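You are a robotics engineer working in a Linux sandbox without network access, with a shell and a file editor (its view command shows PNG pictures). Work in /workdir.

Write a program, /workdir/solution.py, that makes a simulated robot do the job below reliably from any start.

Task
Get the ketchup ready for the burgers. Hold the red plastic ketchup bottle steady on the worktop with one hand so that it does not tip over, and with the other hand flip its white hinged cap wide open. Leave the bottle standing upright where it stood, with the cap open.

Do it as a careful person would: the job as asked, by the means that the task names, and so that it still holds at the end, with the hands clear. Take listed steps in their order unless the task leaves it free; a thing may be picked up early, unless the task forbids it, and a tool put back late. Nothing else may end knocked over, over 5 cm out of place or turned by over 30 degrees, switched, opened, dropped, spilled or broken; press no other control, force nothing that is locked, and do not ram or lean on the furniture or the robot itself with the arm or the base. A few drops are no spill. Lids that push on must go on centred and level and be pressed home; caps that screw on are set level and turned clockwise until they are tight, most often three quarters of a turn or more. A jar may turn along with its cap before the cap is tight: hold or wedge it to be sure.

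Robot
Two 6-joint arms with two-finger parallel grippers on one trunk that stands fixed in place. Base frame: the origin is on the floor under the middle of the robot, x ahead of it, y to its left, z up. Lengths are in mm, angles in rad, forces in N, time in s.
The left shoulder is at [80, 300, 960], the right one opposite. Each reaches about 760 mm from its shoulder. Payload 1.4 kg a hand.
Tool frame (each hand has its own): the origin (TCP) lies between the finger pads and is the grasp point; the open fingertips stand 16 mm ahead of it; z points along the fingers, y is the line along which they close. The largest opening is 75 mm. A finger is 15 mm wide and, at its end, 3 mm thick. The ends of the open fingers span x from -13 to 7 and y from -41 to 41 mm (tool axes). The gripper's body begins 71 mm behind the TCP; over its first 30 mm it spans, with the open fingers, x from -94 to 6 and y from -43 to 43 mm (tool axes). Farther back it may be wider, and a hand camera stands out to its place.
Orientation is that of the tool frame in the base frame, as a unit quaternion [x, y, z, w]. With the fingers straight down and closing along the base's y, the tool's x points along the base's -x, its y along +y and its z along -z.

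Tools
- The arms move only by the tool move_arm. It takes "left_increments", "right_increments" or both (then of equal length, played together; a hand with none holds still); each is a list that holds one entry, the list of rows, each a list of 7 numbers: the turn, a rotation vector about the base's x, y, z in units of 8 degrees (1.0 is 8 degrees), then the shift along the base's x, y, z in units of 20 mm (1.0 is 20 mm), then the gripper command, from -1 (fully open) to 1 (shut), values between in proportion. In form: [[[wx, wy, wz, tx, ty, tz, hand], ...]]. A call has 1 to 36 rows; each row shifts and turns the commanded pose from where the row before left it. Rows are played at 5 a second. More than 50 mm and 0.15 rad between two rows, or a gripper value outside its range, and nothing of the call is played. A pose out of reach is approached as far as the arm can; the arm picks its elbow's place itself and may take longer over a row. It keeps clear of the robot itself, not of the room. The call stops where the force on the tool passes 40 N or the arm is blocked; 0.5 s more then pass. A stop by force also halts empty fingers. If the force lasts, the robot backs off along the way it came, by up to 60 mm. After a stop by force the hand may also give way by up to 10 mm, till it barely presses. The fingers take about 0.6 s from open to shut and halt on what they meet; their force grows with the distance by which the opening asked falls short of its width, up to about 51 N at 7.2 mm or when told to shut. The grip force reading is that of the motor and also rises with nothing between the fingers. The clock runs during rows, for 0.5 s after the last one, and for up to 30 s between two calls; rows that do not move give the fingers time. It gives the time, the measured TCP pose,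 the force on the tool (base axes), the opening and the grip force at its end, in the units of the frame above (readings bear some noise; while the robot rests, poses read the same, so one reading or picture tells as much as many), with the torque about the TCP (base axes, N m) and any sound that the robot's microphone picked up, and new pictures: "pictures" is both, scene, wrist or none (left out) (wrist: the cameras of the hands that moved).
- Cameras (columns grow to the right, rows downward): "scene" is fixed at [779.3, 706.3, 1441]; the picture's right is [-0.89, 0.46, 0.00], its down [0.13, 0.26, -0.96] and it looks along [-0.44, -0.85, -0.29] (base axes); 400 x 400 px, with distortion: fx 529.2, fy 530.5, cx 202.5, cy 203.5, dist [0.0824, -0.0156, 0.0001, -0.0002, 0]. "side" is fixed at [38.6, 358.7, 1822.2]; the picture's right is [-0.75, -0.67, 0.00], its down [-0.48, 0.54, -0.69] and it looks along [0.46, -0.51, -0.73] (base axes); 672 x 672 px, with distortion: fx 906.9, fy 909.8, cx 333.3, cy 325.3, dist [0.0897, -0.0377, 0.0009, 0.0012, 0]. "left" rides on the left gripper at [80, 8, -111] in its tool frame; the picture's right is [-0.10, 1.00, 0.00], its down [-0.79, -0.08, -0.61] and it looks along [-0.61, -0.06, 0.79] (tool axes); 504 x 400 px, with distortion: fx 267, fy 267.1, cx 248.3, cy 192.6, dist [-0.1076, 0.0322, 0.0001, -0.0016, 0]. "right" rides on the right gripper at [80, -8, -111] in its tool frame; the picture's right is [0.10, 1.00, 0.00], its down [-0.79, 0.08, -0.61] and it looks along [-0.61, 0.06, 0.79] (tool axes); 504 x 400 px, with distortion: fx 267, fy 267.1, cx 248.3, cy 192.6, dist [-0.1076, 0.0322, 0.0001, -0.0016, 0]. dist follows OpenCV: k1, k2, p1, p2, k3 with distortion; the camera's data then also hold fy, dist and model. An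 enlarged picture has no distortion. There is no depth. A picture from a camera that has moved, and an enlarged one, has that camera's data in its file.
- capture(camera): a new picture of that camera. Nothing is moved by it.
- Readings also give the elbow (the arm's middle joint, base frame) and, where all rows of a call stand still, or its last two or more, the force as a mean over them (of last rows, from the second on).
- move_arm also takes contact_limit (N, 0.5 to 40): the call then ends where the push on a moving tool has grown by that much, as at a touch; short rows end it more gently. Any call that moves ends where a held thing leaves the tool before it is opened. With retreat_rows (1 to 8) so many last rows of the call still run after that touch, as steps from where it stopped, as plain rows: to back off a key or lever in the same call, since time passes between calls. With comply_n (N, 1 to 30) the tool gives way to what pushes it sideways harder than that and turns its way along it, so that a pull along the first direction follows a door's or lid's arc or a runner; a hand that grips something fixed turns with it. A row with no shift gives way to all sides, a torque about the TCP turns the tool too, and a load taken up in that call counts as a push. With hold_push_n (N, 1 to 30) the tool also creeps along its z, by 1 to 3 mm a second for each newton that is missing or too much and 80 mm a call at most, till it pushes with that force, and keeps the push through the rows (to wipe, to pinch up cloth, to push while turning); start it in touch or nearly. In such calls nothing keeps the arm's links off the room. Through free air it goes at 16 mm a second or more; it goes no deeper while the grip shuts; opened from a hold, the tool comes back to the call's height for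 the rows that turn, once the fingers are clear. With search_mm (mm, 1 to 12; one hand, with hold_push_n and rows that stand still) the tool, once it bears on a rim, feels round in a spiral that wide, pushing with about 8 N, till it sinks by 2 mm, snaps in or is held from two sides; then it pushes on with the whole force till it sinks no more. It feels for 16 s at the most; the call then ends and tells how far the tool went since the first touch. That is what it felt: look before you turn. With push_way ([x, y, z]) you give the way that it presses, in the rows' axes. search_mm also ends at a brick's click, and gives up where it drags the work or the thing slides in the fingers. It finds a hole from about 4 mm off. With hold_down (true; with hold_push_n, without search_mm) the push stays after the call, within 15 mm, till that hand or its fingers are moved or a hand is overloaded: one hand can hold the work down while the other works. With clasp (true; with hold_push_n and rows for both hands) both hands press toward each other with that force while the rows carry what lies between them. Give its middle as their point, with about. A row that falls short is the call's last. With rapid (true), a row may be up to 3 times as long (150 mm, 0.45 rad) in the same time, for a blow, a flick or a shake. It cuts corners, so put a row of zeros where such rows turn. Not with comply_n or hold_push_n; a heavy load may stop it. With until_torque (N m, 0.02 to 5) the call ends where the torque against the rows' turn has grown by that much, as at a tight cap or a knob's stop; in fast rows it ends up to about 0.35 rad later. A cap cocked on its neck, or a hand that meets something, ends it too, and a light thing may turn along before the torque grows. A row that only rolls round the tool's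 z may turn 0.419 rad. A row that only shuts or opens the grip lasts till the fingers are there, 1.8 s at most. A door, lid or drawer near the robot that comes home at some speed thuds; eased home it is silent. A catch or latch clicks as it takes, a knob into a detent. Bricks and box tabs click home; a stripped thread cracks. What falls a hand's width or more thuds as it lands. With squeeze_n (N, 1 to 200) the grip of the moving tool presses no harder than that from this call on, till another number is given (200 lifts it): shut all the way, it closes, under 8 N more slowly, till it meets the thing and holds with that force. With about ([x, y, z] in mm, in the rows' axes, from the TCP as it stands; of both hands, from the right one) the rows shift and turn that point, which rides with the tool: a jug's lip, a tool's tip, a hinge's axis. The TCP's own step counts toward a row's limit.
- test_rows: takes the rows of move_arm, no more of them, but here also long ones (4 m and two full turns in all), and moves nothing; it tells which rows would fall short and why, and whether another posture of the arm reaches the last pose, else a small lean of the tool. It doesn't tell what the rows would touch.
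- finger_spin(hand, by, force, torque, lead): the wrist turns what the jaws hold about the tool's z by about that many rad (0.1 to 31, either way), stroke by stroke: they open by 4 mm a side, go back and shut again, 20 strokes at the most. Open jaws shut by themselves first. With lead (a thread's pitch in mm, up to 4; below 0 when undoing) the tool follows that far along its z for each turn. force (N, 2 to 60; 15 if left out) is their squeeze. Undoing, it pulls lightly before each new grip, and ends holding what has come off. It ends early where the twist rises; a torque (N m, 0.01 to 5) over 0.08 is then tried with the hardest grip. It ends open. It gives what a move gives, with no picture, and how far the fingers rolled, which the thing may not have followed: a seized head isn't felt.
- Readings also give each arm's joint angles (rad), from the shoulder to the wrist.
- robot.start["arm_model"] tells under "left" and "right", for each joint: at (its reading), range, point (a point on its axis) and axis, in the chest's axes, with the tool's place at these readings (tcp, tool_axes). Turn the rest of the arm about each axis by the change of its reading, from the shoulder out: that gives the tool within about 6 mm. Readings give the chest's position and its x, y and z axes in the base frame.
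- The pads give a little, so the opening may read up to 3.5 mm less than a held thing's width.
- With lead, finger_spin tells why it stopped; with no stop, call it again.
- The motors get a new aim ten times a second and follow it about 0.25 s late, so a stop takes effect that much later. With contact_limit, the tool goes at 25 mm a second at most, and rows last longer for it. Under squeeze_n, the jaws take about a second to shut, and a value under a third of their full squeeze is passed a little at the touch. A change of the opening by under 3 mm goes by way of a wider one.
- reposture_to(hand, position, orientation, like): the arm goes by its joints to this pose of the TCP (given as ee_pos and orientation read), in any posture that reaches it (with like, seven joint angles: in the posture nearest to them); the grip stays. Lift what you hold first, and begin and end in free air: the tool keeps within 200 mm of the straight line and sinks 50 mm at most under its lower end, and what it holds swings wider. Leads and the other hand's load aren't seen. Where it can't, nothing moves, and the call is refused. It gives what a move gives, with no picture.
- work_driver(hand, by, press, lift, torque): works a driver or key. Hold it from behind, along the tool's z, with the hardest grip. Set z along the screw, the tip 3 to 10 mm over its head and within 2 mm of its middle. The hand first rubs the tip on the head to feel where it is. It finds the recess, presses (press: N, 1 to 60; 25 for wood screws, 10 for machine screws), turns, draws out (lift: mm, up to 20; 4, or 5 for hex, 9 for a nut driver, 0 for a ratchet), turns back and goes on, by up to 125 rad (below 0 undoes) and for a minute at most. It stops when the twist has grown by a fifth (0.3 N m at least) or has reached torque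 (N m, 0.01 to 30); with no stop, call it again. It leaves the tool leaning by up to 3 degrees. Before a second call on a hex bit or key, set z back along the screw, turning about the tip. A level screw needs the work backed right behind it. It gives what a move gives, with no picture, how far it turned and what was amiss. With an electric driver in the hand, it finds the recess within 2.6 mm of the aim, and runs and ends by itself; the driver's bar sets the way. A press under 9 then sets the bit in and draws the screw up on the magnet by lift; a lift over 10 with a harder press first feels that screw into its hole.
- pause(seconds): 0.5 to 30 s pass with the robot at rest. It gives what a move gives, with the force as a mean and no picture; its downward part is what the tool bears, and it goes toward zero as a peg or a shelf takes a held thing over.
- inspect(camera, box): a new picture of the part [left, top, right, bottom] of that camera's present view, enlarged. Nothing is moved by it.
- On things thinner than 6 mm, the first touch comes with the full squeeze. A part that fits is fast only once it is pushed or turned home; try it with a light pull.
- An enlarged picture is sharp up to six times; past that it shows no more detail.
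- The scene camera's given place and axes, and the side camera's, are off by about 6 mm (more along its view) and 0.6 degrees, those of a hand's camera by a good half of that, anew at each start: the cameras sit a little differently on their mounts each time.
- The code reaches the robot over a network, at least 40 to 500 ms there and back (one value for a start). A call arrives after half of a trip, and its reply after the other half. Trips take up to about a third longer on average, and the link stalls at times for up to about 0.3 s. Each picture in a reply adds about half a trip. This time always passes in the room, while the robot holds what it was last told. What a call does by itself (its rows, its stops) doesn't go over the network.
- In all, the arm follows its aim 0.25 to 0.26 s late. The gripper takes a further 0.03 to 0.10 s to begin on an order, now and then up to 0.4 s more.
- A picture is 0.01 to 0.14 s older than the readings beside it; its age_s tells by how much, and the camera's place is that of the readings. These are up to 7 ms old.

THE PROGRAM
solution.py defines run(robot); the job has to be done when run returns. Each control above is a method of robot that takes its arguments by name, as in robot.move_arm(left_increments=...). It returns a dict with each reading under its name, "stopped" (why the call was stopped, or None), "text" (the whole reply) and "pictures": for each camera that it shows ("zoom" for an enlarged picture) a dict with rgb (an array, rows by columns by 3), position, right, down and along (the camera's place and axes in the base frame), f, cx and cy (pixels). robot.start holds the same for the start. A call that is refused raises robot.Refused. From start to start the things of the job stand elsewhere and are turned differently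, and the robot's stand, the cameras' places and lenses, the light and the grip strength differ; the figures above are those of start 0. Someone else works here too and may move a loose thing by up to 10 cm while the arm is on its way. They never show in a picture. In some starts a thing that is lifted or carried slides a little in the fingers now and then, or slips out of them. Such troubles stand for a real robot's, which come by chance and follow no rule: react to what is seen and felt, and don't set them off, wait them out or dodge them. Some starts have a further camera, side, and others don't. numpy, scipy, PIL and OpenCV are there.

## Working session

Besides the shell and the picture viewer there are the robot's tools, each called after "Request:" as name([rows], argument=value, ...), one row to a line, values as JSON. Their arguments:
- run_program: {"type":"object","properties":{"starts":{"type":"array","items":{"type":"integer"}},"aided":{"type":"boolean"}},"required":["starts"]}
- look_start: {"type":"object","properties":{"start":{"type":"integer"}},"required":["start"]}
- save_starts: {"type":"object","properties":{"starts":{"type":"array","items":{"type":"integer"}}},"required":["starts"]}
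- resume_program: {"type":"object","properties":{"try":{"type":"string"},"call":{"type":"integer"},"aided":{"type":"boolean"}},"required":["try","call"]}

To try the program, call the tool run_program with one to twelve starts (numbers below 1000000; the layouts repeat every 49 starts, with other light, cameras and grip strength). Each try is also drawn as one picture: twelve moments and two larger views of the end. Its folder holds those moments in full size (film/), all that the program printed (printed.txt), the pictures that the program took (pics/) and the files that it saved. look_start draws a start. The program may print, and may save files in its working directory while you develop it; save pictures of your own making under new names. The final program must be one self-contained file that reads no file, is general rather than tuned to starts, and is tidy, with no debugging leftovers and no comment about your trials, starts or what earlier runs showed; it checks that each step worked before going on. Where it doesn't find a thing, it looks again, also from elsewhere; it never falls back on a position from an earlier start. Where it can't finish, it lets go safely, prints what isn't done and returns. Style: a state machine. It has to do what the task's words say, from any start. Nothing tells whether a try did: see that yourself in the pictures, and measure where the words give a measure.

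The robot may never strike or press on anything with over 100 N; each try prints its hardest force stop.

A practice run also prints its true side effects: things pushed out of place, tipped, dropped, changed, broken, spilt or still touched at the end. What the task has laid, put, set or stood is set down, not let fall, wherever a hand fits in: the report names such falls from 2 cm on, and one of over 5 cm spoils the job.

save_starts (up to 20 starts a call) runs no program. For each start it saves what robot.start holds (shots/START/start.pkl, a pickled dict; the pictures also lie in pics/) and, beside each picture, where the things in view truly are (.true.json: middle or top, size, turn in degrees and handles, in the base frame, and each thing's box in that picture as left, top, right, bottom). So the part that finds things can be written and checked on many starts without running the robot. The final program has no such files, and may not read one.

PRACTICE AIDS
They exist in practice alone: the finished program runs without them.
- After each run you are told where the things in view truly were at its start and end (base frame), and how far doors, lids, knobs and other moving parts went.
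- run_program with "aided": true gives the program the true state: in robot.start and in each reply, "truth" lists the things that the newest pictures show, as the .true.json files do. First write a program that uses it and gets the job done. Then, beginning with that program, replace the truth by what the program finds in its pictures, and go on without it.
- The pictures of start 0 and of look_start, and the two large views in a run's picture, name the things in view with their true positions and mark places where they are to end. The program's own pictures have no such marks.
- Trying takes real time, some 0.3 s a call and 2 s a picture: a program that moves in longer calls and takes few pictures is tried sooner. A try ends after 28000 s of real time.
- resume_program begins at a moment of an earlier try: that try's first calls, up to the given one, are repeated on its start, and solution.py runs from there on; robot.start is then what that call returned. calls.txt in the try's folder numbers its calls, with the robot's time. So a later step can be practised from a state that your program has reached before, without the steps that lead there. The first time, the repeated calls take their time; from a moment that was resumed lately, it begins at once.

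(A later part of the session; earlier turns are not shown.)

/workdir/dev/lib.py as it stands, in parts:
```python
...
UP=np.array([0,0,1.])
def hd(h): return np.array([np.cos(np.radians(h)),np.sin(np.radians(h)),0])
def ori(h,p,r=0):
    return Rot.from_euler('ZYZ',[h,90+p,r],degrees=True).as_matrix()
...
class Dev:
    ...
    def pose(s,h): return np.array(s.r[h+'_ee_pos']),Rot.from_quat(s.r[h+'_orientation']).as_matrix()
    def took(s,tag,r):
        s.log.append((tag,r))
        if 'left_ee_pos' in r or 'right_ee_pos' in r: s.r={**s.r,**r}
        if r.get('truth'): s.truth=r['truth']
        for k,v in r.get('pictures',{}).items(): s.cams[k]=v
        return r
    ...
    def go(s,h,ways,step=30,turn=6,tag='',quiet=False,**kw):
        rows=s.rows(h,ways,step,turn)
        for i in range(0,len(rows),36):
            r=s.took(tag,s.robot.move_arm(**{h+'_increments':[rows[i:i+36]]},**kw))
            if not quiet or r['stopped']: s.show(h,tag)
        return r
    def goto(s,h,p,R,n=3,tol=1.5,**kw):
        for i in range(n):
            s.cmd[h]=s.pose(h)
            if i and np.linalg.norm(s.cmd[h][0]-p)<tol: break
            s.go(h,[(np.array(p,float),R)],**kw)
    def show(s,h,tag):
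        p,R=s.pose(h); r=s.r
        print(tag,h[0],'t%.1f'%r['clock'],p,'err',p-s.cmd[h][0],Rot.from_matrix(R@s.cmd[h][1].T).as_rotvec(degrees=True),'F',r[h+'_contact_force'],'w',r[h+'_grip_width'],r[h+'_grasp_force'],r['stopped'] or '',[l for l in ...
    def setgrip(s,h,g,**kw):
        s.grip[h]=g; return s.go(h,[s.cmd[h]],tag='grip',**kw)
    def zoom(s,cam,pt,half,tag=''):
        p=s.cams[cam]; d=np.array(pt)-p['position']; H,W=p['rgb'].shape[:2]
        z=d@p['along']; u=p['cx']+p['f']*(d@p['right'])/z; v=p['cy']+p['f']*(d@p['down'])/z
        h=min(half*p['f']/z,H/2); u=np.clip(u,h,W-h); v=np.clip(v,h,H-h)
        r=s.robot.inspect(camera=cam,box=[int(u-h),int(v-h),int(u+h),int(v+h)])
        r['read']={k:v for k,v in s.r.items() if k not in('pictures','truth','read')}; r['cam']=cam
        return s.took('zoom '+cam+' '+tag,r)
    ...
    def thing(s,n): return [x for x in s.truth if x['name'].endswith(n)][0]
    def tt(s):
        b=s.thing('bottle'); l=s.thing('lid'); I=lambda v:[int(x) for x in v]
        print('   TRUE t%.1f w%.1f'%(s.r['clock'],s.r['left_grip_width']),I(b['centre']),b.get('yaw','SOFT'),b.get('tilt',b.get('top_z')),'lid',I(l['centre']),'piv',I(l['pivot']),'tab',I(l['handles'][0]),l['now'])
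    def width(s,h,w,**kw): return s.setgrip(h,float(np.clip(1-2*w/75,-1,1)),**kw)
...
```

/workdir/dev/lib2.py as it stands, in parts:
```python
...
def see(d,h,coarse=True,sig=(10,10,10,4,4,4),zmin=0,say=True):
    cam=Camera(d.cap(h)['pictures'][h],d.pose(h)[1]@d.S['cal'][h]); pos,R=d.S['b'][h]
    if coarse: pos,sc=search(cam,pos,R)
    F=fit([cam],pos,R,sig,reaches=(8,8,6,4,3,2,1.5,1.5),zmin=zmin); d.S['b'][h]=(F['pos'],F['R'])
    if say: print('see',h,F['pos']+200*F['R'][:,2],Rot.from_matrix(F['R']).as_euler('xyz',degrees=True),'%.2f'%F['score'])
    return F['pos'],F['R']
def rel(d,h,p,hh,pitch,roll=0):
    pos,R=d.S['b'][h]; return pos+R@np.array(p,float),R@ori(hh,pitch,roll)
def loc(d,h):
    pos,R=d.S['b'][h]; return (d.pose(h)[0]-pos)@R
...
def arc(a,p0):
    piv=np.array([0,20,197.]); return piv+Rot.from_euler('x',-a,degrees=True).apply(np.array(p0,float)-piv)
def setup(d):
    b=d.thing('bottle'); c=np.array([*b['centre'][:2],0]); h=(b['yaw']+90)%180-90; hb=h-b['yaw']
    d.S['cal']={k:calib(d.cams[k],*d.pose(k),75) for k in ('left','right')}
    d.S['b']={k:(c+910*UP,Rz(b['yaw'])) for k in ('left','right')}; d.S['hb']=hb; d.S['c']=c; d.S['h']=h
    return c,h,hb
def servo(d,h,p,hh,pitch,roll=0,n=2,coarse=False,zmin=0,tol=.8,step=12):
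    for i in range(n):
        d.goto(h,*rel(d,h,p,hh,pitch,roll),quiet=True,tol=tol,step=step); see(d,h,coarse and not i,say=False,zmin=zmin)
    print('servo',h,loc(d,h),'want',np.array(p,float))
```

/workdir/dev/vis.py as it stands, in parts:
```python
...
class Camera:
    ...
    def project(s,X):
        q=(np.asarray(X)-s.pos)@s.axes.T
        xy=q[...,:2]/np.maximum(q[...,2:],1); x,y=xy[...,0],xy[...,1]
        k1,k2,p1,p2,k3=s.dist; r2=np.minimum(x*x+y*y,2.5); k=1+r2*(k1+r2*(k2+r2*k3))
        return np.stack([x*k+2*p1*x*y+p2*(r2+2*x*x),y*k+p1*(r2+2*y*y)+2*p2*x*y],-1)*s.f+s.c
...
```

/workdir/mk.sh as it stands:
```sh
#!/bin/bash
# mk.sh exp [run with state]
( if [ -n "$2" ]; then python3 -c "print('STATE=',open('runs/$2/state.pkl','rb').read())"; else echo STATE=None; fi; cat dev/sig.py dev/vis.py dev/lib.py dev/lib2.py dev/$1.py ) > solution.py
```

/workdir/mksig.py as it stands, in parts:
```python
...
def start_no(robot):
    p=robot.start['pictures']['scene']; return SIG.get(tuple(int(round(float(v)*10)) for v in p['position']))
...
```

View /workdir/runs/018_start26/film.png

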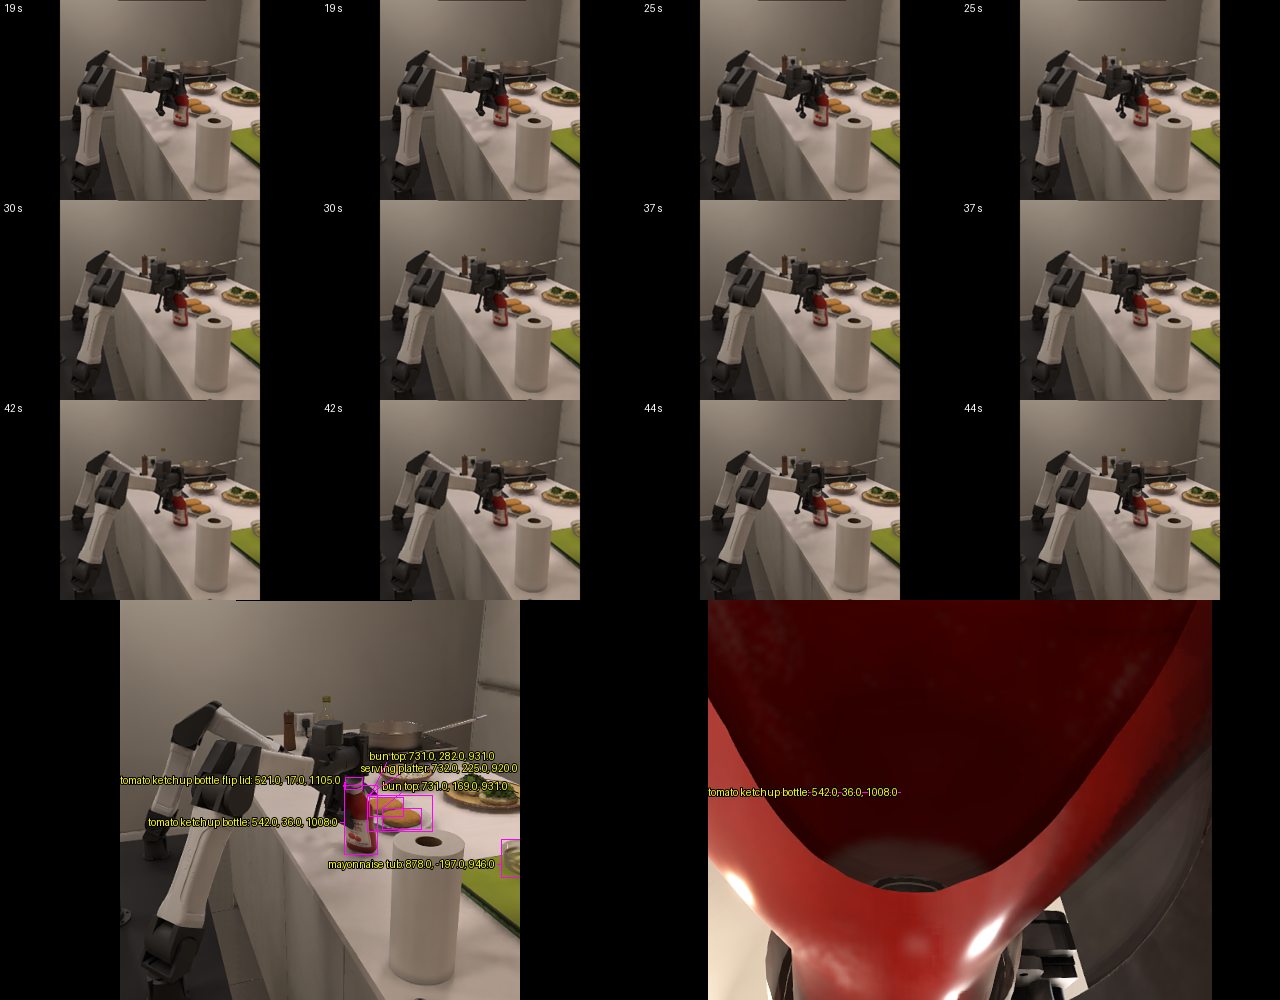

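```bash
cd /workdir && cat > dev/g2.py <<'E'
def exp(d):
    p,R=d.cmd['left']; d.go('left',[([p[0]-10,p[1],1010],R)],quiet=True)
    P=np.array([560,230,1200.]); v=P-np.array(d.cams['scene']['position']); v/=np.linalg.norm(v)
    z=np.cross(UP,v); z/=np.linalg.norm(z)
    d.goto('left',P,ori(np.degrees(np.arctan2(z[1],z[0])),0),n=1)
    y=-v; R=np.c_[np.cross(y,z),y,z]
    d.goto('left',P,R); d.zoom('scene',P-80*z-20*R[:,0],150)
    x=v; R=np.c_[x,np.cross(z,x),z]
    d.goto('left',P,R); d.zoom('scene',P-80*z,150)
    d.width('left',40); d.zoom('scene',P-80*z,150)
    d.width('left',0); d.zoom('scene',P-80*z,150)
E
./mk.sh g2
```

```text
(no output)
```

Request:
run_program(starts=[0], aided=true)

```text
start 0: the program ran to its end; ended at 21 s after 13 calls; force stops 0; side effects: none; picture: runs/021_start0/film.png
truly, at the start (base frame, mm): tomato ketchup bottle middle [514.0, 23.0, 1008.0], turned 153.0 degrees; tomato ketchup bottle flip lid middle [514.0, 23.0, 1110.0], turned to -0.0 degrees (shut 0.0, open 150.0); kitchen roll middle [478.0, -517.0, 1025.0], turned -60.0 degrees; bun top middle [731.0, 182.0, 931.0]
truly, at the end (base frame, mm): tomato ketchup bottle middle [514.0, 23.0, 1008.0], turned 153.0 degrees; tomato ketchup bottle flip lid middle [514.0, 23.0, 1110.0], turned to -0.0 degrees (shut 0.0, open 150.0); bun top middle [731.0, 182.0, 931.0]; kitchen roll middle [478.0, -517.0, 1025.0], turned -60.0 degrees; serving platter middle [732.0, 125.0, 920.0], turned -90.0 degrees; bun top middle [731.0, 69.0, 931.0]
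truly, parts that move: tomato ketchup bottle flip lid turns from 0 (shut) to 150 (open) degrees: -0 at the start, -0 to -0 on the way, -0 at the end
 l t5.9 [ 558.4  230.  1210.4] err [-1.6  0.  10.4] [-0.4 -0.9  0.1] F [-4.8, 0.1, -2.1] w 75.0 0.2  
 l t7.9 [ 564.9  232.1 1190.9] err [ 4.9  2.1 -9.1] [-0.3  0.9  0.1] F [6.5, -1.0, 3.7] w 75.0 0.0  
 l t9.0 [ 560.   230.1 1200.1] err [0.  0.1 0.1] [-0.1 -0.1 -0. ] F [3.0, 0.3, -1.2] w 75.0 0.1  
 l t13.5 [ 554.9  227.7 1209.7] err [-5.1 -2.3  9.7] [ 0.9 -1.   0.5] F [-0.8, -0.2, -1.2] w 75.0 0.0  
 l t14.7 [ 560.5  230.3 1197.8] err [ 0.5  0.3 -2.2] [ 0.1  0.3 -0. ] F [0.5, -1.4, 1.1] w 75.0 0.0  
 l t15.8 [ 560.5  230.  1198.3] err [ 0.5  0.  -1.7] [-0.1  0.3  0. ] F [0.1, -1.1, 1.8] w 75.0 0.1  
grip l t17.8 [ 560.4  229.6 1198.4] err [ 0.4 -0.4 -1.6] [-0.3  0.3  0. ] F [0.0, -0.9, 2.0] w 39.8 0.0  
grip l t19.9 [ 560.5  230.1 1198.5] err [ 0.5  0.1 -1.5] [-0.2  0.3 -0. ] F [-0.2, -0.2, 1.9] w 0.0 39.6
```

```bash
cd /workdir && cat > grid.py <<'E'
import pickle,sys; sys.path.insert(0,'dev')
from vis import *
L=pickle.load(open('runs/021_start0/out.pkl','rb')); ims=[]
for i,(t,r) in enumerate([x for x in L if x[0].startswith('zoom')]):
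    cam=Camera(r['pictures']['zoom']); p=np.array(r['read']['left_ee_pos']); R=Rot.from_quat(r['read']['left_orientation']).as_matrix()
    k=900/cam.rgb.shape[0]; im=cv2.resize((255*(cam.rgb[:,:,::-1]/255)**.55).astype(np.uint8),None,fx=k,fy=k,interpolation=cv2.INTER_CUBIC)[:900,:900].copy()
    a=R[:,0] if i==0 else R[:,1]; o=p+(R[:,1]*38 if i==0 else 0)
    for s in range(-120,121,20):
        for z in range(-200,21,20):
            u=((cam.project(o+a*s+R[:,2]*z)+.5)*k).astype(int); cv2.circle(im,tuple(map(int,u)),3 if s==0 or z==0 else 2,(0,0,255) if s==0 or z==0 else (0,255,0),-1)
    o=np.zeros((900,900,3),np.uint8); o[:im.shape[0],:im.shape[1]]=im; ims.append(o)
cv2.imwrite('pics/a.png',np.vstack([np.hstack(ims[:2]),np.hstack(ims[2:])]))
E
python3 grid.py
```

```text
(no output)
```

View /workdir/pics/a.png

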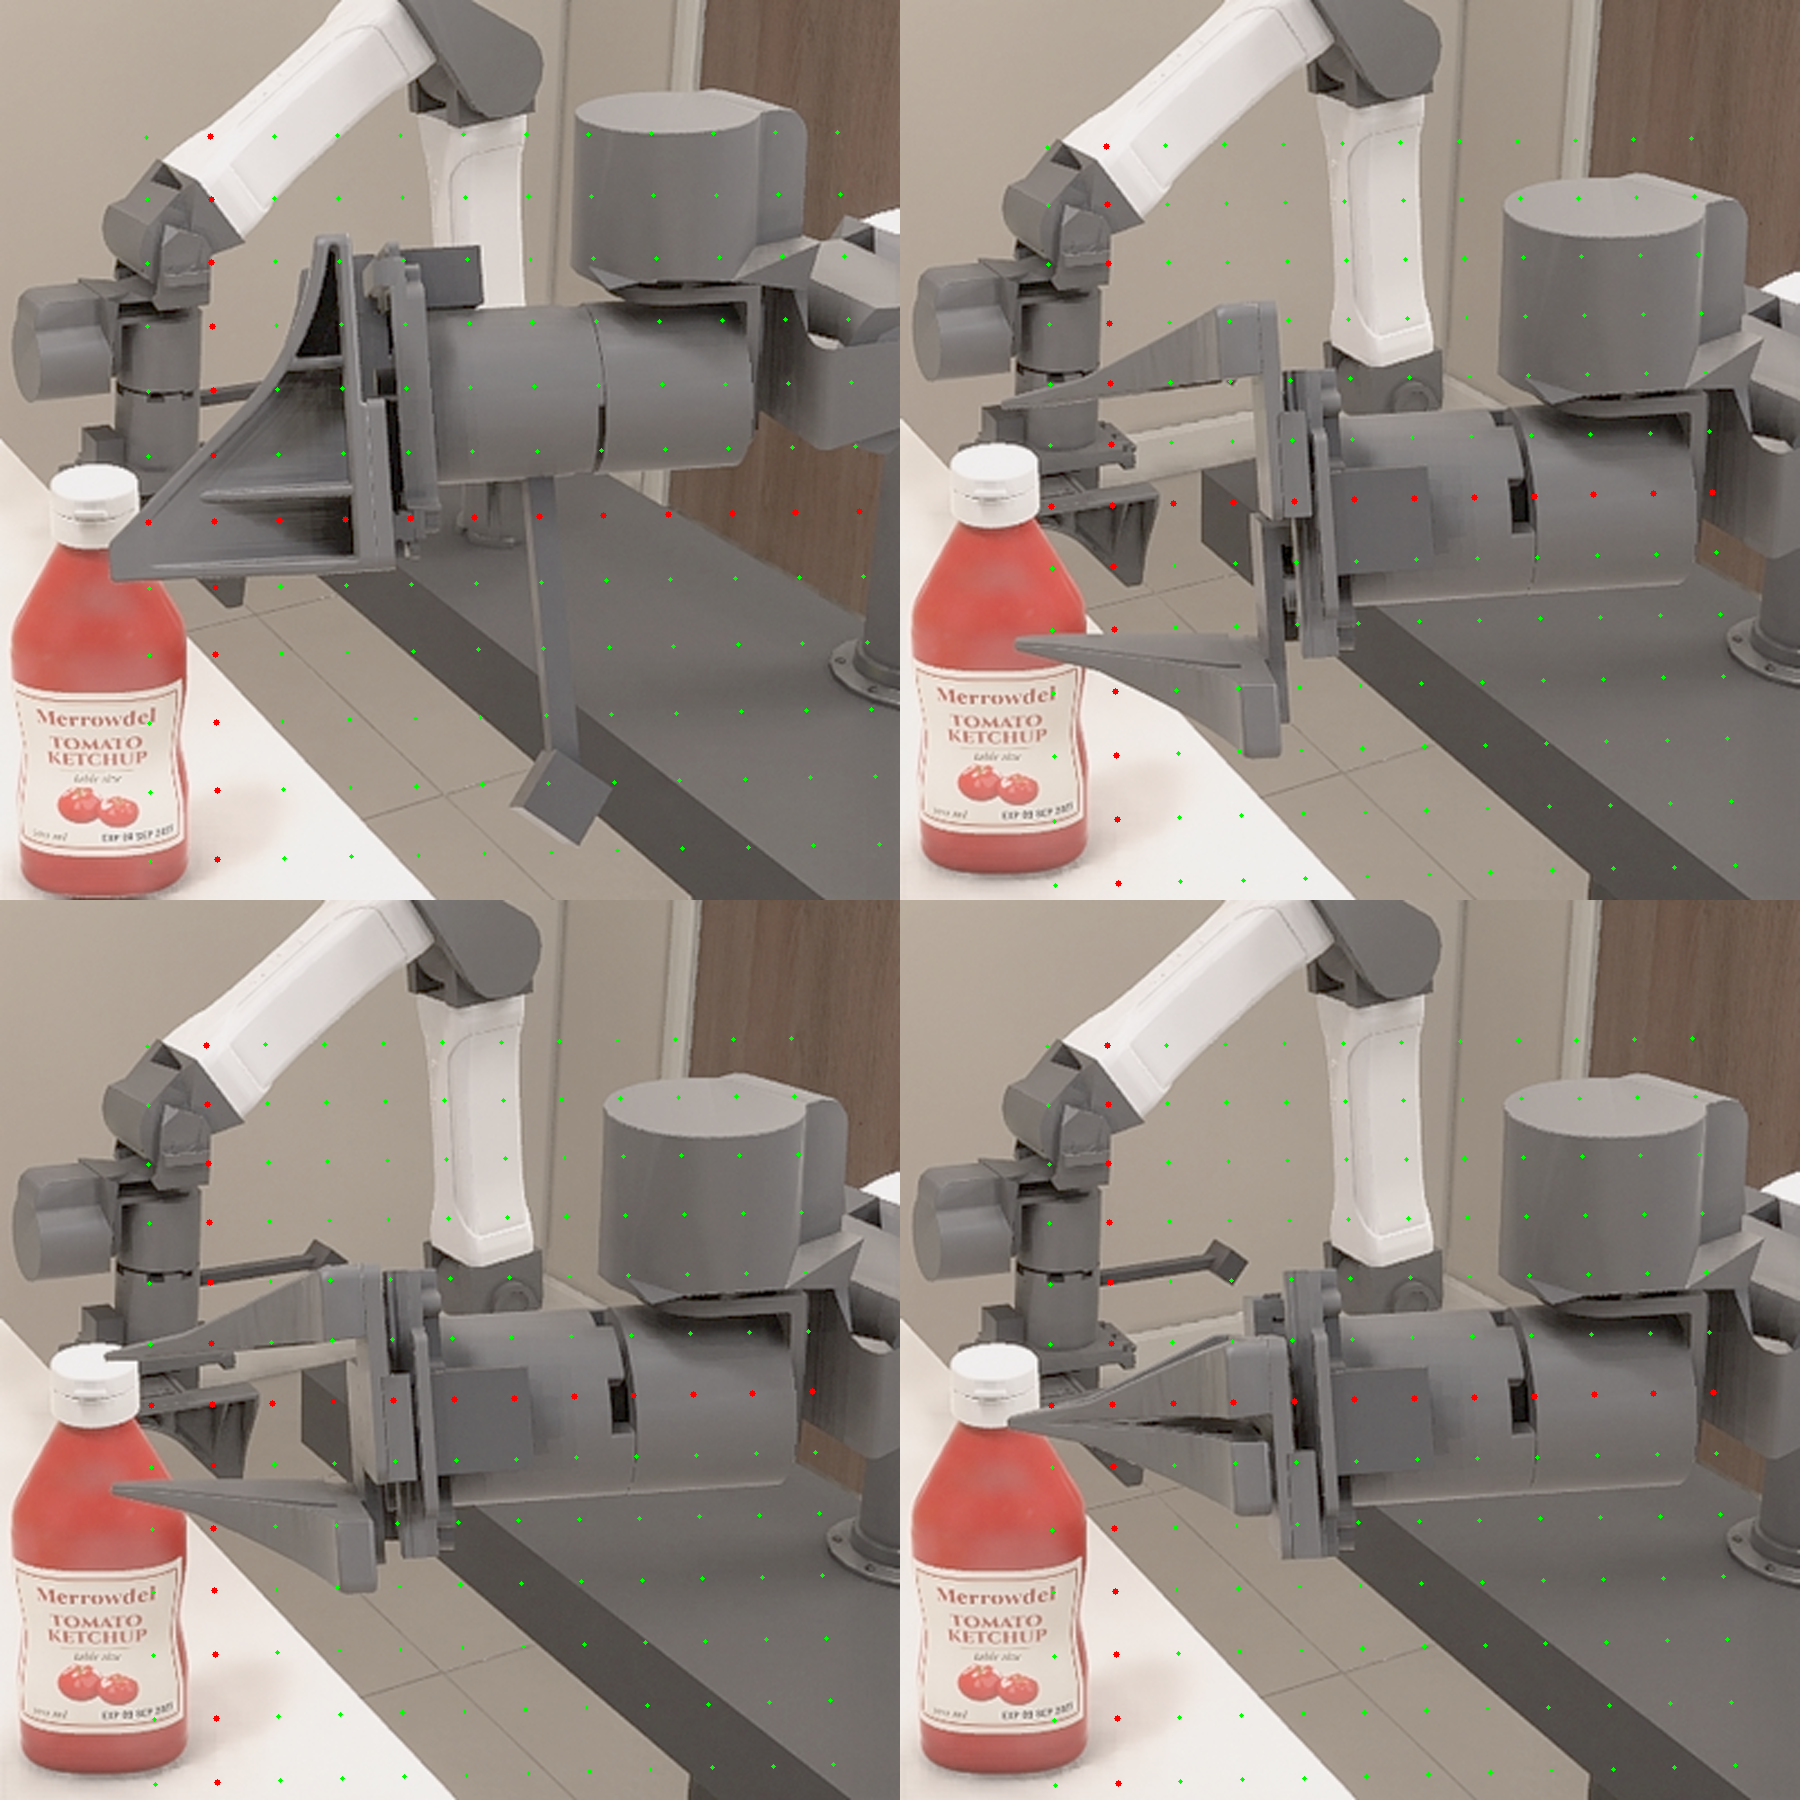

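```bash
cd /workdir && cat >> dev/lib2.py <<'E'
def both(d,ways,n,**kw):
    rows={}
    for h,(p1,R1) in ways.items():
        p,R=d.cmd[h]; w=Rot.from_matrix(R1@R.T).as_rotvec(degrees=True); dd=np.array(p1)-p
        rows[h+'_increments']=[[[float(x) for x in (*(w/n/8),*(dd/n/20),d.grip[h])]]*n]; d.cmd[h]=(np.array(p1,float),R1)
    r=d.took('both',d.robot.move_arm(**rows,**kw))
    for h in ways: d.show(h,'both')
    if r['stopped']:
        for h in ways: d.cmd[h]=d.pose(h)
    return r
def prepare(d,hz=66,hp=25,hx=12,lp=6):
    c,h,hb=setup(d); H=hb+90
    for k in ('left','right'):
        p,R=d.cmd[k]; d.go(k,[([p[0]-10,p[1],1010],R)],quiet=True)
    d.goto('left',c+1020*UP-120*hd(h),ori(h,hp),quiet=True,n=1); see(d,'left')
    d.grip['right']=1-2*56/75
    d.goto('right',c+1125*UP-100*hd(h+90),ori(h+90,15),quiet=True,n=1); see(d,'right')
    servo(d,'left',(hz+5)*UP-75*hd(hb),hb,hp,coarse=True); servo(d,'left',hz*UP-hx*hd(hb),hb,hp)
    servo(d,'right',207*UP-50*hd(H),H,lp,coarse=True); servo(d,'right',207*UP-20*hd(H),H,lp,n=1); servo(d,'right',203.5*UP,H,lp)
    return c,hb,H
E
cat > dev/g3.py <<'E'
def exp(d):
    V=start_no(d.robot)//49; print('V',V)
    c,hb,H=prepare(d); cc=c+1115*UP
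    def look(): d.zoom('scene',cc,70); d.tt()
    look()
    if V==2: d.setgrip('left',1,squeeze_n=30); look()
    d.setgrip('right',1,squeeze_n=200); look()
    if V!=2: d.setgrip('left',1,squeeze_n=30); look()
    pl,Rl=d.pose('left'); p0=loc(d,'right')
    for i in range(1,8):
        a={1:5*i,3:3*i}.get(V,0); up={0:10*i,2:10*i,3:8*i}.get(V,0)
        p,R=rel(d,'right',arc(a,p0)+up*UP,H,6+a)
        both(d,{'left':(pl-min(10+up*.6,45)*UP,Rl),'right':(p,R)},3); look()
        if d.thing('lid')['now']>8 or d.r['right_grip_width']<30: break
E
./mk.sh g3
```

```text
(no output)
```

Request:
run_program(starts=[26,75,124,173], aided=true)

```text
start 26: the program ran to its end; ended at 38 s after 46 calls; force stops 0; side effects: ketchup is still touched; picture: runs/022_start26/film.png
truly, at the start (base frame, mm): tomato ketchup bottle middle [561.0, 55.0, 1008.0], turned -53.0 degrees; tomato ketchup bottle flip lid middle [561.0, 55.0, 1110.0], turned to -0.0 degrees (shut 0.0, open 150.0); kitchen roll middle [478.0, -417.0, 1025.0], turned -60.0 degrees; dish brush middle [450.0, -625.0, 930.0], turned -78.0 degrees; bun top middle [731.0, 282.0, 931.0]; serving platter middle [732.0, 225.0, 920.0], turned -90.0 degrees; tongs middle [668.0, 566.0, 925.0], turned 92.0 degrees; bun top middle [731.0, 169.0, 931.0]
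truly, at the end (base frame, mm): tomato ketchup bottle middle [559.0, 51.0, 1009.0]; tomato ketchup bottle flip lid middle [557.0, 47.0, 1109.0], turned to -0.0 degrees (shut 0.0, open 150.0); bun top middle [731.0, 169.0, 931.0]; serving platter middle [732.0, 225.0, 920.0], turned -90.0 degrees; bun top middle [731.0, 282.0, 931.0]; mayonnaise tub middle [878.0, -197.0, 946.0], turned -90.0 degrees
truly, parts that move: tomato ketchup bottle flip lid turns from 0 (shut) to 150 (open) degrees: -0 at the start, -0 to 0.3 on the way, -0 at the end
V 0
see left [ 548.9   54.1 1130.8] [  2.1  -3.3 -53.4] 0.84
see right [ 563.7   56.8 1105.5] [  0.7   2.7 -52.9] 0.99
servo left [-74.1   0.4  66. ] want [-75.   0.  71.]
servo left [-12.5   1.1  65.3] want [-12.   0.  66.]
servo right [ -0.6 -47.1 207.6] want [ -0. -50. 207.]
servo right [  0.3 -17.6 207.3] want [ -0. -20. 207.]
servo right [ -0.8   0.8 197.9] want [  0.    0.  203.5]
   TRUE t33.3 w75.0 [561, 55, 1008] -53.0 0 lid [561, 55, 1110] piv [577, 67, 1107] tab [543, 42, 1107] -0.0
grip r t34.5 [ 568.8   54.3 1112.1] err [ 0.1  1.1 -4.3] [-0.   0.3  0.2] F [4.6, 3.1, 1.9] w 37.8 59.0  
   TRUE t34.5 w75.0 [561, 55, 1008] -53.0 0 lid [560, 55, 1110] piv [577, 68, 1107] tab [543, 42, 1107] -0.0
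grip l t36.8 [547.7  57.4 992.2] err [ 0.5 -1.3 -1. ] [ 1.1 -0.9 -0.5] F [0.8, -0.7, 0.9] w 43.7 25.7 stopped in row 1 (right hand): the held thing left the tool; the commanded pose is now the measured one 
   TRUE t36.8 w43.7 [559, 52, 1009] SOFT 1123.0 lid [557, 48, 1110] piv [574, 60, 1106] tab [540, 35, 1105] 0.2
both l t38.0 [547.9  55.  990.5] err [ 0.2 -2.4 14.3] [-0.2 -1.6 -0.7] F [-2.0, 2.6, 4.1] w 43.0 26.2  
both r t38.0 [ 564.2   65.4 1156.2] err [-2.7  4.6  9.6] [ 1.2 -2.8  1.2] F [-3.8, -2.3, -1.8] w 0.0 45.1  
   TRUE t38.0 w43.0 [559, 51, 1009] SOFT 1124.0 lid [556, 47, 1109] piv [573, 59, 1106] tab [539, 35, 1105] 0.2

start 75: the program ran to its end; ended at 47 s after 47 calls; force stops 0; side effects: ketchup is still touched; picture: runs/022_start75/film.png
truly, at the start (base frame, mm): tomato ketchup bottle middle [561.0, 55.0, 1008.0], turned -53.0 degrees; tomato ketchup bottle flip lid middle [561.0, 55.0, 1110.0], turned to -0.0 degrees (shut 0.0, open 150.0); kitchen roll middle [478.0, -417.0, 1025.0], turned -60.0 degrees; dish brush middle [450.0, -625.0, 930.0], turned -78.0 degrees; bun top middle [731.0, 282.0, 931.0]; serving platter middle [732.0, 225.0, 920.0], turned -90.0 degrees; tongs middle [668.0, 566.0, 925.0], turned 92.0 degrees; bun top middle [731.0, 169.0, 931.0]
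truly, at the end (base frame, mm): tomato ketchup bottle middle [558.0, 52.0, 1009.0]; tomato ketchup bottle flip lid middle [553.0, 48.0, 1109.0], turned to -0.0 degrees (shut 0.0, open 150.0); bun top middle [731.0, 169.0, 931.0]; serving platter middle [732.0, 225.0, 920.0], turned -90.0 degrees; bun top middle [731.0, 282.0, 931.0]; mayonnaise tub middle [878.0, -197.0, 946.0], turned -90.0 degrees
truly, parts that move: tomato ketchup bottle flip lid turns from 0 (shut) to 150 (open) degrees: -0 at the start, -0 to -0 on the way, -0 at the end
V 1
see left [ 549.3   56.  1131.1] [  2.2  -3.5 -53. ] 0.96
see right [ 562.9   55.  1106. ] [  0.5   2.8 -52.9] 1.00
servo left [-74.4  -0.1  68.8] want [-75.   0.  71.]
servo left [-9.9  0.1 65.3] want [-12.   0.  66.]
servo right [  0.8 -47.7 208.6] want [ -0. -50. 207.]
servo right [  2.1 -18.  206.4] want [ -0. -20. 207.]
servo right [ -0.9   0.7 200. ] want [  0.    0.  203.5]
   TRUE t40.5 w74.9 [561, 55, 1008] -53.0 0 lid [561, 55, 1110] piv [577, 67, 1107] tab [543, 42, 1107] -0.0
grip r t42.3 [ 567.8   55.3 1113.5] err [ 0.9  0.6 -2.9] [ 0.1  0.1 -0. ] F [1.3, 0.8, 0.3] w 37.7 58.7  
   TRUE t42.3 w74.9 [561, 56, 1008] -53.0 0 lid [560, 56, 1110] piv [576, 68, 1107] tab [543, 43, 1107] -0.0
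grip l t45.1 [547.3  58.  991.4] err [ 0.4 -1.1 -2.4] [ 1.7 -1.1 -0.7] F [-1.1, -0.1, -0.1] w 43.8 24.7 stopped in row 1 (right hand): the held thing left the tool; the commanded pose is now the measured one 
   TRUE t45.1 w43.8 [558, 52, 1009] SOFT 1123.0 lid [554, 49, 1110] piv [571, 61, 1107] tab [537, 37, 1105] -0.0
both l t46.7 [547.3  56.4 990.3] err [ 0.  -1.6  8.9] [ 0.5 -0.9 -0.5] F [-1.4, 1.1, 3.7] w 42.8 26.4  
both r t46.7 [ 563.8   71.3 1166.5] err [-2.8  4.  23.1] [ 3.  -4.3  1.4] F [-6.0, -4.5, -3.8] w 0.0 38.0  
   TRUE t46.7 w42.8 [558, 52, 1009] SOFT 1123.0 lid [553, 49, 1109] piv [570, 60, 1107] tab [536, 36, 1105] -0.0

start 124: the program ran to its end; ended at 41 s after 46 calls; force stops 0; side effects: ketchup is still touched; picture: runs/022_start124/film.png
truly, at the start (base frame, mm): tomato ketchup bottle middle [561.0, 55.0, 1008.0], turned -53.0 degrees; tomato ketchup bottle flip lid middle [561.0, 55.0, 1110.0], turned to -0.0 degrees (shut 0.0, open 150.0); kitchen roll middle [478.0, -417.0, 1025.0], turned -60.0 degrees; bun top middle [731.0, 282.0, 931.0]; serving platter middle [732.0, 225.0, 920.0], turned -90.0 degrees; tongs middle [668.0, 566.0, 925.0], turned 92.0 degrees; bun top middle [731.0, 169.0, 931.0]
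truly, at the end (base frame, mm): tomato ketchup bottle middle [559.0, 51.0, 1009.0]; tomato ketchup bottle flip lid middle [555.0, 48.0, 1109.0], turned to -0.0 degrees (shut 0.0, open 150.0); bun top middle [731.0, 169.0, 931.0]; serving platter middle [732.0, 225.0, 920.0], turned -90.0 degrees; bun top middle [731.0, 282.0, 931.0]; mayonnaise tub middle [878.0, -197.0, 946.0], turned -90.0 degrees
truly, parts that move: tomato ketchup bottle flip lid turns from 0 (shut) to 150 (open) degrees: -0 at the start, -0 to 0.3 on the way, -0 at the end
V 2
see left [ 549.3   56.6 1132. ] [  1.8  -3.8 -53. ] 0.88
see right [ 562.5   56.2 1106.5] [  0.5   2.9 -52.9] 1.00
servo left [-74.2   0.1  71.3] want [-75.   0.  71.]
servo left [-12.2   0.3  66.4] want [-12.   0.  66.]
servo right [ -2.6 -46.9 209.4] want [ -0. -50. 207.]
servo right [ -0.8 -20.3 205.2] want [ -0. -20. 207.]
servo right [  0.2   0.8 202.3] want [  0.    0.  203.5]
   TRUE t35.2 w74.9 [561, 55, 1008] -53.0 0 lid [561, 55, 1110] piv [577, 67, 1107] tab [543, 42, 1107] -0.0
grip l t37.5 [546.   58.1 991.6] err [-0.9 -1.1 -2.7] [ 0.6 -0.  -0. ] F [-5.9, 1.6, 0.7] w 44.1 23.0  
   TRUE t37.5 w44.1 [560, 54, 1009] SOFT 1124.0 lid [559, 53, 1109] piv [575, 65, 1106] tab [542, 40, 1106] 0.2
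grip r t39.0 [ 569.5   56.5 1132.3] err [-0.3  4.8 15.6] [ 1.7 -2.2  0.9] F [1.4, 1.3, 0.2] w 0.0 45.5  
   TRUE t39.0 w42.6 [558, 51, 1009] SOFT 1127.0 lid [555, 46, 1109] piv [571, 58, 1106] tab [537, 34, 1104] -0.0
both l t40.4 [546.3  56.4 990.1] err [ 0.3 -2.  14.5] [-0.3 -1.7 -0.8] F [-2.8, 1.6, 6.1] w 42.5 25.2  
both r t40.4 [ 568.    54.8 1144.2] err [-1.7 -1.1  1.9] [0.1 0.1 0.4] F [-5.3, -4.0, -4.4] w 0.0 45.3  
   TRUE t40.4 w42.5 [559, 51, 1009] SOFT 1124.0 lid [555, 48, 1109] piv [572, 60, 1106] tab [538, 36, 1105] -0.0

start 173: the program ran to its end; ended at 50 s after 46 calls; force stops 0; side effects: ketchup is still touched; picture: runs/022_start173/film.png
truly, at the start (base frame, mm): tomato ketchup bottle middle [561.0, 55.0, 1008.0], turned -53.0 degrees; tomato ketchup bottle flip lid middle [561.0, 55.0, 1110.0], turned to -0.0 degrees (shut 0.0, open 150.0); kitchen roll middle [478.0, -417.0, 1025.0], turned -60.0 degrees; dish brush middle [450.0, -625.0, 930.0], turned -78.0 degrees; bun top middle [731.0, 282.0, 931.0]; serving platter middle [732.0, 225.0, 920.0], turned -90.0 degrees; tongs middle [668.0, 566.0, 925.0], turned 92.0 degrees; bun top middle [731.0, 169.0, 931.0]
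truly, at the end (base frame, mm): tomato ketchup bottle middle [560.0, 52.0, 1009.0]; tomato ketchup bottle flip lid middle [559.0, 49.0, 1109.0], turned to -0.0 degrees (shut 0.0, open 150.0); bun top middle [731.0, 169.0, 931.0]; serving platter middle [732.0, 225.0, 920.0], turned -90.0 degrees; bun top middle [731.0, 282.0, 931.0]; mayonnaise tub middle [878.0, -197.0, 946.0], turned -90.0 degrees
truly, parts that move: tomato ketchup bottle flip lid turns from 0 (shut) to 150 (open) degrees: -0 at the start, -0 to 0.2 on the way, -0 at the end
V 3
see left [ 549.3   56.4 1131.1] [  2.2  -3.8 -52.8] 0.82
see right [ 562.7   56.4 1106. ] [  0.8   2.3 -53. ] 1.00
servo left [-74.7  -1.4  69.2] want [-75.   0.  71.]
servo left [-11.8  -0.6  63.4] want [-12.   0.  66.]
servo right [  0.8 -43.5 209.8] want [ -0. -50. 207.]
servo right [ -1.9 -17.5 207.9] want [ -0. -20. 207.]
servo right [ -0.9   0.3 197.8] want [  0.    0.  203.5]
   TRUE t42.1 w75.1 [561, 55, 1008] -53.0 0 lid [561, 55, 1110] piv [577, 67, 1107] tab [543, 42, 1107] -0.0
grip r t44.8 [ 569.5   51.6 1111.8] err [-0.   0.  -5.3] [-0.5  0.9  0.2] F [-1.0, 0.5, -0.4] w 38.1 58.9  
   TRUE t44.8 w75.1 [561, 55, 1008] -53.0 0 lid [561, 55, 1110] piv [577, 67, 1107] tab [543, 42, 1107] 0.0
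grip l t47.3 [546.4  57.8 991.3] err [-0.6 -1.5 -2.9] [ 0.1 -0.   0.4] F [3.1, -1.0, -0.4] w 44.2 23.1 stopped in row 1 (right hand): the held thing left the tool; the commanded pose is now the measured one 
   TRUE t47.3 w44.2 [561, 54, 1009] SOFT 1121.0 lid [561, 52, 1110] piv [577, 65, 1106] tab [544, 39, 1106] 0.2
both l t49.1 [547.2  55.9 989.8] err [ 0.8 -1.9 13.3] [-0.5 -1.3 -0.3] F [-1.6, 1.9, 5.0] w 42.9 26.6  
both r t49.1 [ 564.4   57.8 1150.1] err [-3.7  2.2 13.4] [ 1.5 -1.7  1. ] F [-4.2, -3.4, -2.2] w 0.0 45.2  
   TRUE t49.1 w42.9 [560, 52, 1009] SOFT 1123.0 lid [559, 50, 1109] piv [575, 62, 1106] tab [542, 36, 1105] 0.0
```

```bash
cd /workdir && cat > multi.py <<'E'
import sys,glob,cv2,numpy as np,os
# multi.py runprefix kind n width : last n pictures of that kind of each start, one row a start
pre,kind,n,w=sys.argv[1],sys.argv[2],int(sys.argv[3]),int(sys.argv[4]); rows=[]
for r in sorted(glob.glob(f'runs/{pre}*'),key=lambda s:int(s.split('start')[1])):
    fs=[f for f in sorted(glob.glob(f'{r}/pics/*{kind}*.png')) if not os.path.basename(f).startswith('000')]; fs=eval('fs'+sys.argv[5])[:n] if len(sys.argv)>5 else fs[-n:]; ims=[]
    for f in fs:
        im=cv2.imread(f); k=w/max(im.shape[:2]); im=cv2.resize(im,None,fx=k,fy=k,interpolation=cv2.INTER_AREA if k<1 else cv2.INTER_CUBIC); im=(255*(im/255)**.7).astype(np.uint8)
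        o=np.zeros((w,w,3),np.uint8); o[:im.shape[0],:im.shape[1]]=im; cv2.putText(o,r.split('start')[1]+' '+os.path.basename(f)[:-4],(5,18),0,0.55,(0,255,255),1); ims.append(o)
    while len(ims)<n: ims.append(np.zeros((w,w,3),np.uint8))
    rows.append(np.hstack(ims))
cv2.imwrite('pics/a.png',np.vstack(rows))
E
python3 multi.py 022 zoom 4 400
```

```text
(no output)
```

View /workdir/pics/a.png

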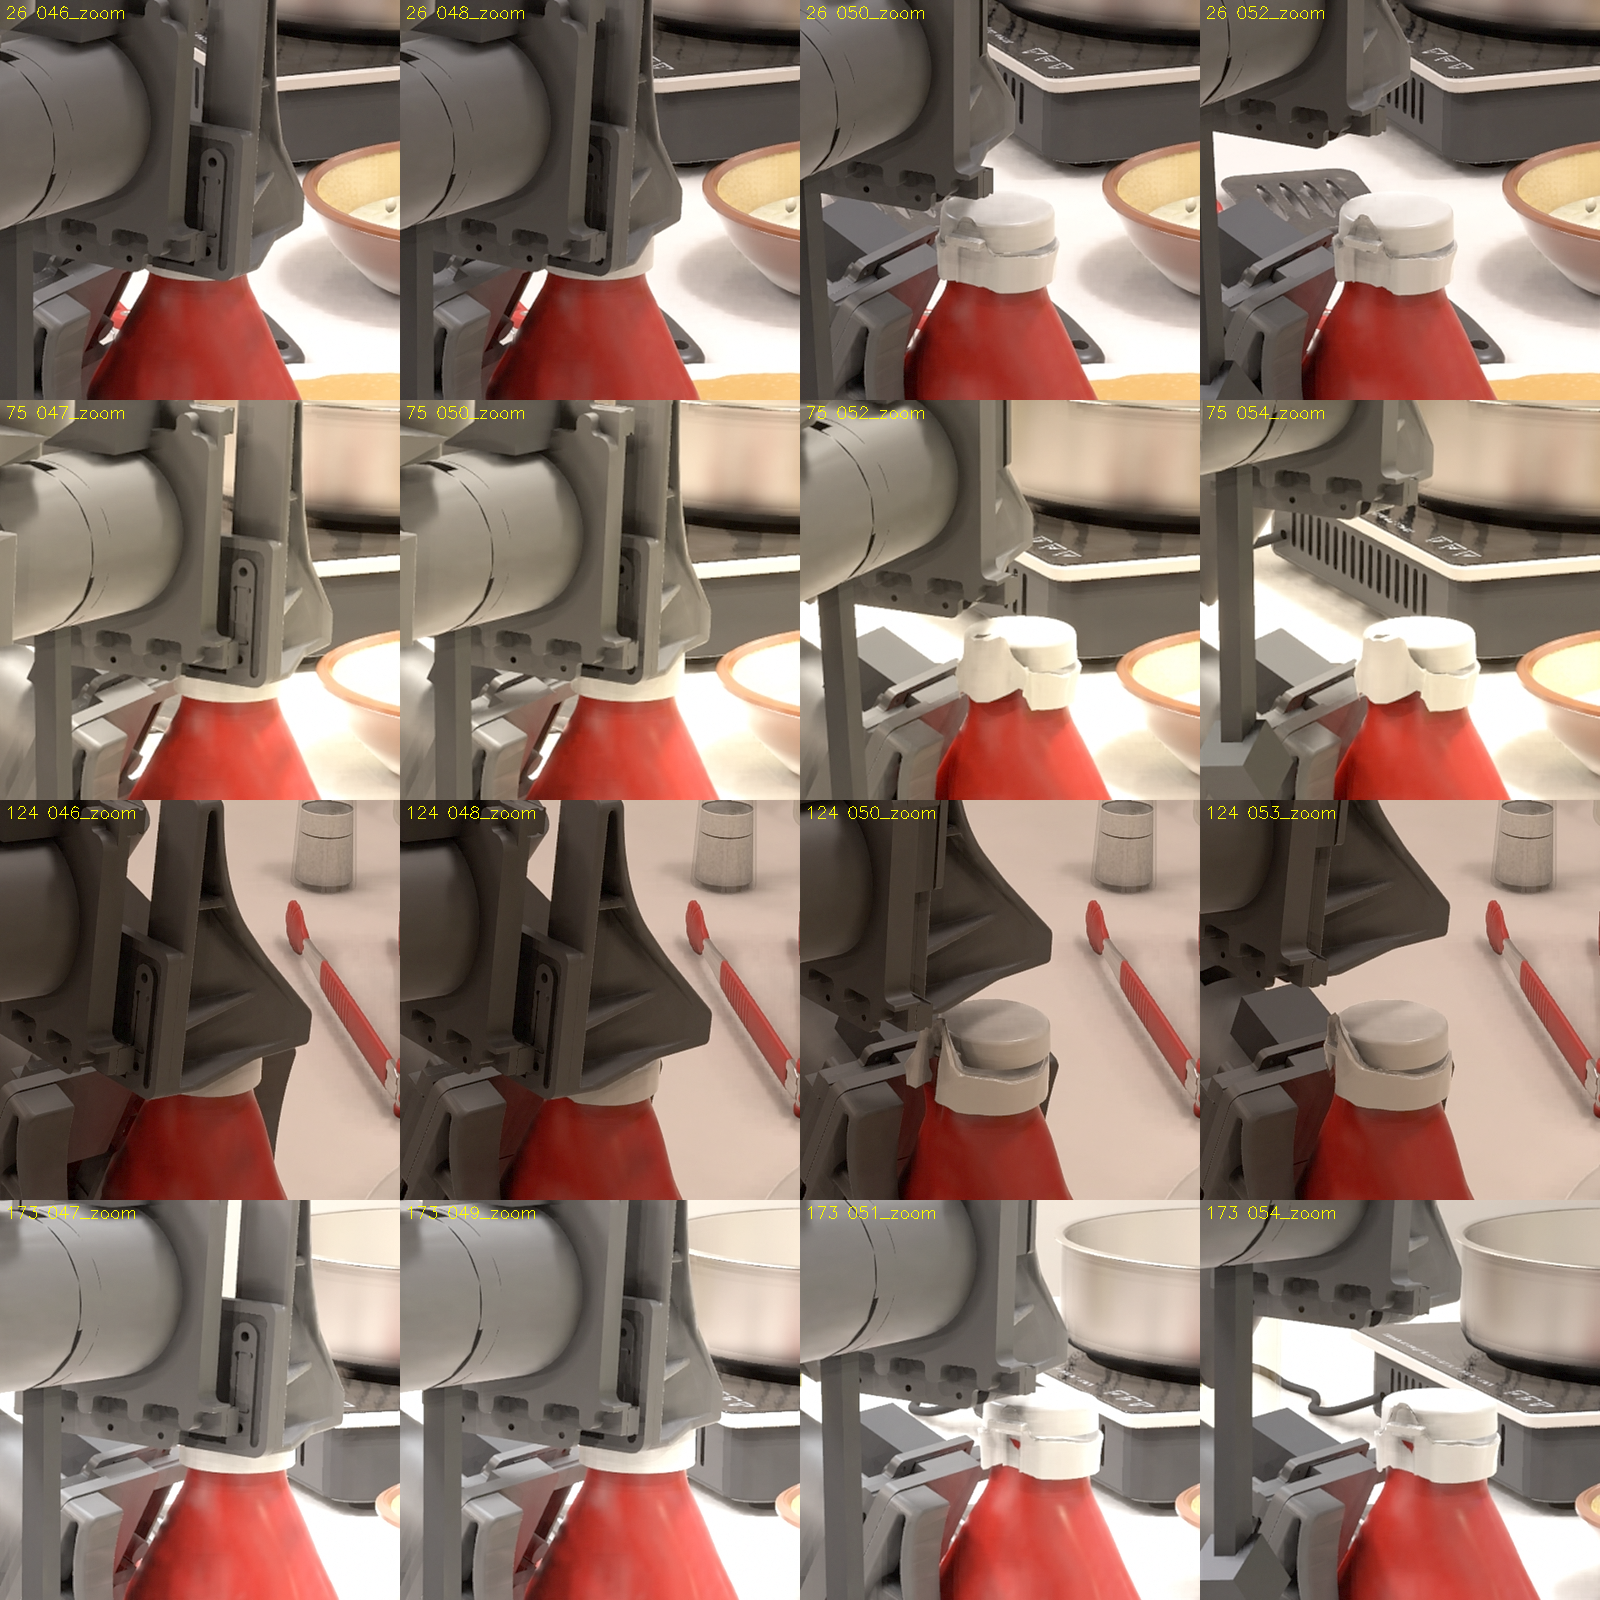

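```bash
cd /workdir && cat > dev/g4.py <<'E'
def exp(d):
    V=start_no(d.robot)//49; print('V',V)
    c,hb,H=prepare(d); cc=c+1115*UP
    def look(): d.zoom('scene',cc,70); d.tt()
    def wait(n):
        for i in range(n): d.took('p',d.robot.pause(seconds=1)); look()
    look(); piv0=np.array(d.thing('lid')['pivot'])
    d.setgrip('right',1,squeeze_n=200); look()
    p0=loc(d,'right'); corr=np.zeros(3)
    for a in range(4,50,4):
        p,R=rel(d,'right',arc(a,p0),H,6+a)
        both(d,{'right':(p+corr-(8 if V<3 else 0)*UP,R)},3); look()
        e=np.array(d.thing('lid')['pivot'])-piv0; e[2]=0; corr-=.7*e
        if d.thing('lid')['now']>{0:30,1:5,2:18,3:30}[V] or d.r['right_grip_width']<30: break
    d.setgrip('left',1,squeeze_n=30); look(); wait(2)
E
./mk.sh g4
```

```text
(no output)
```

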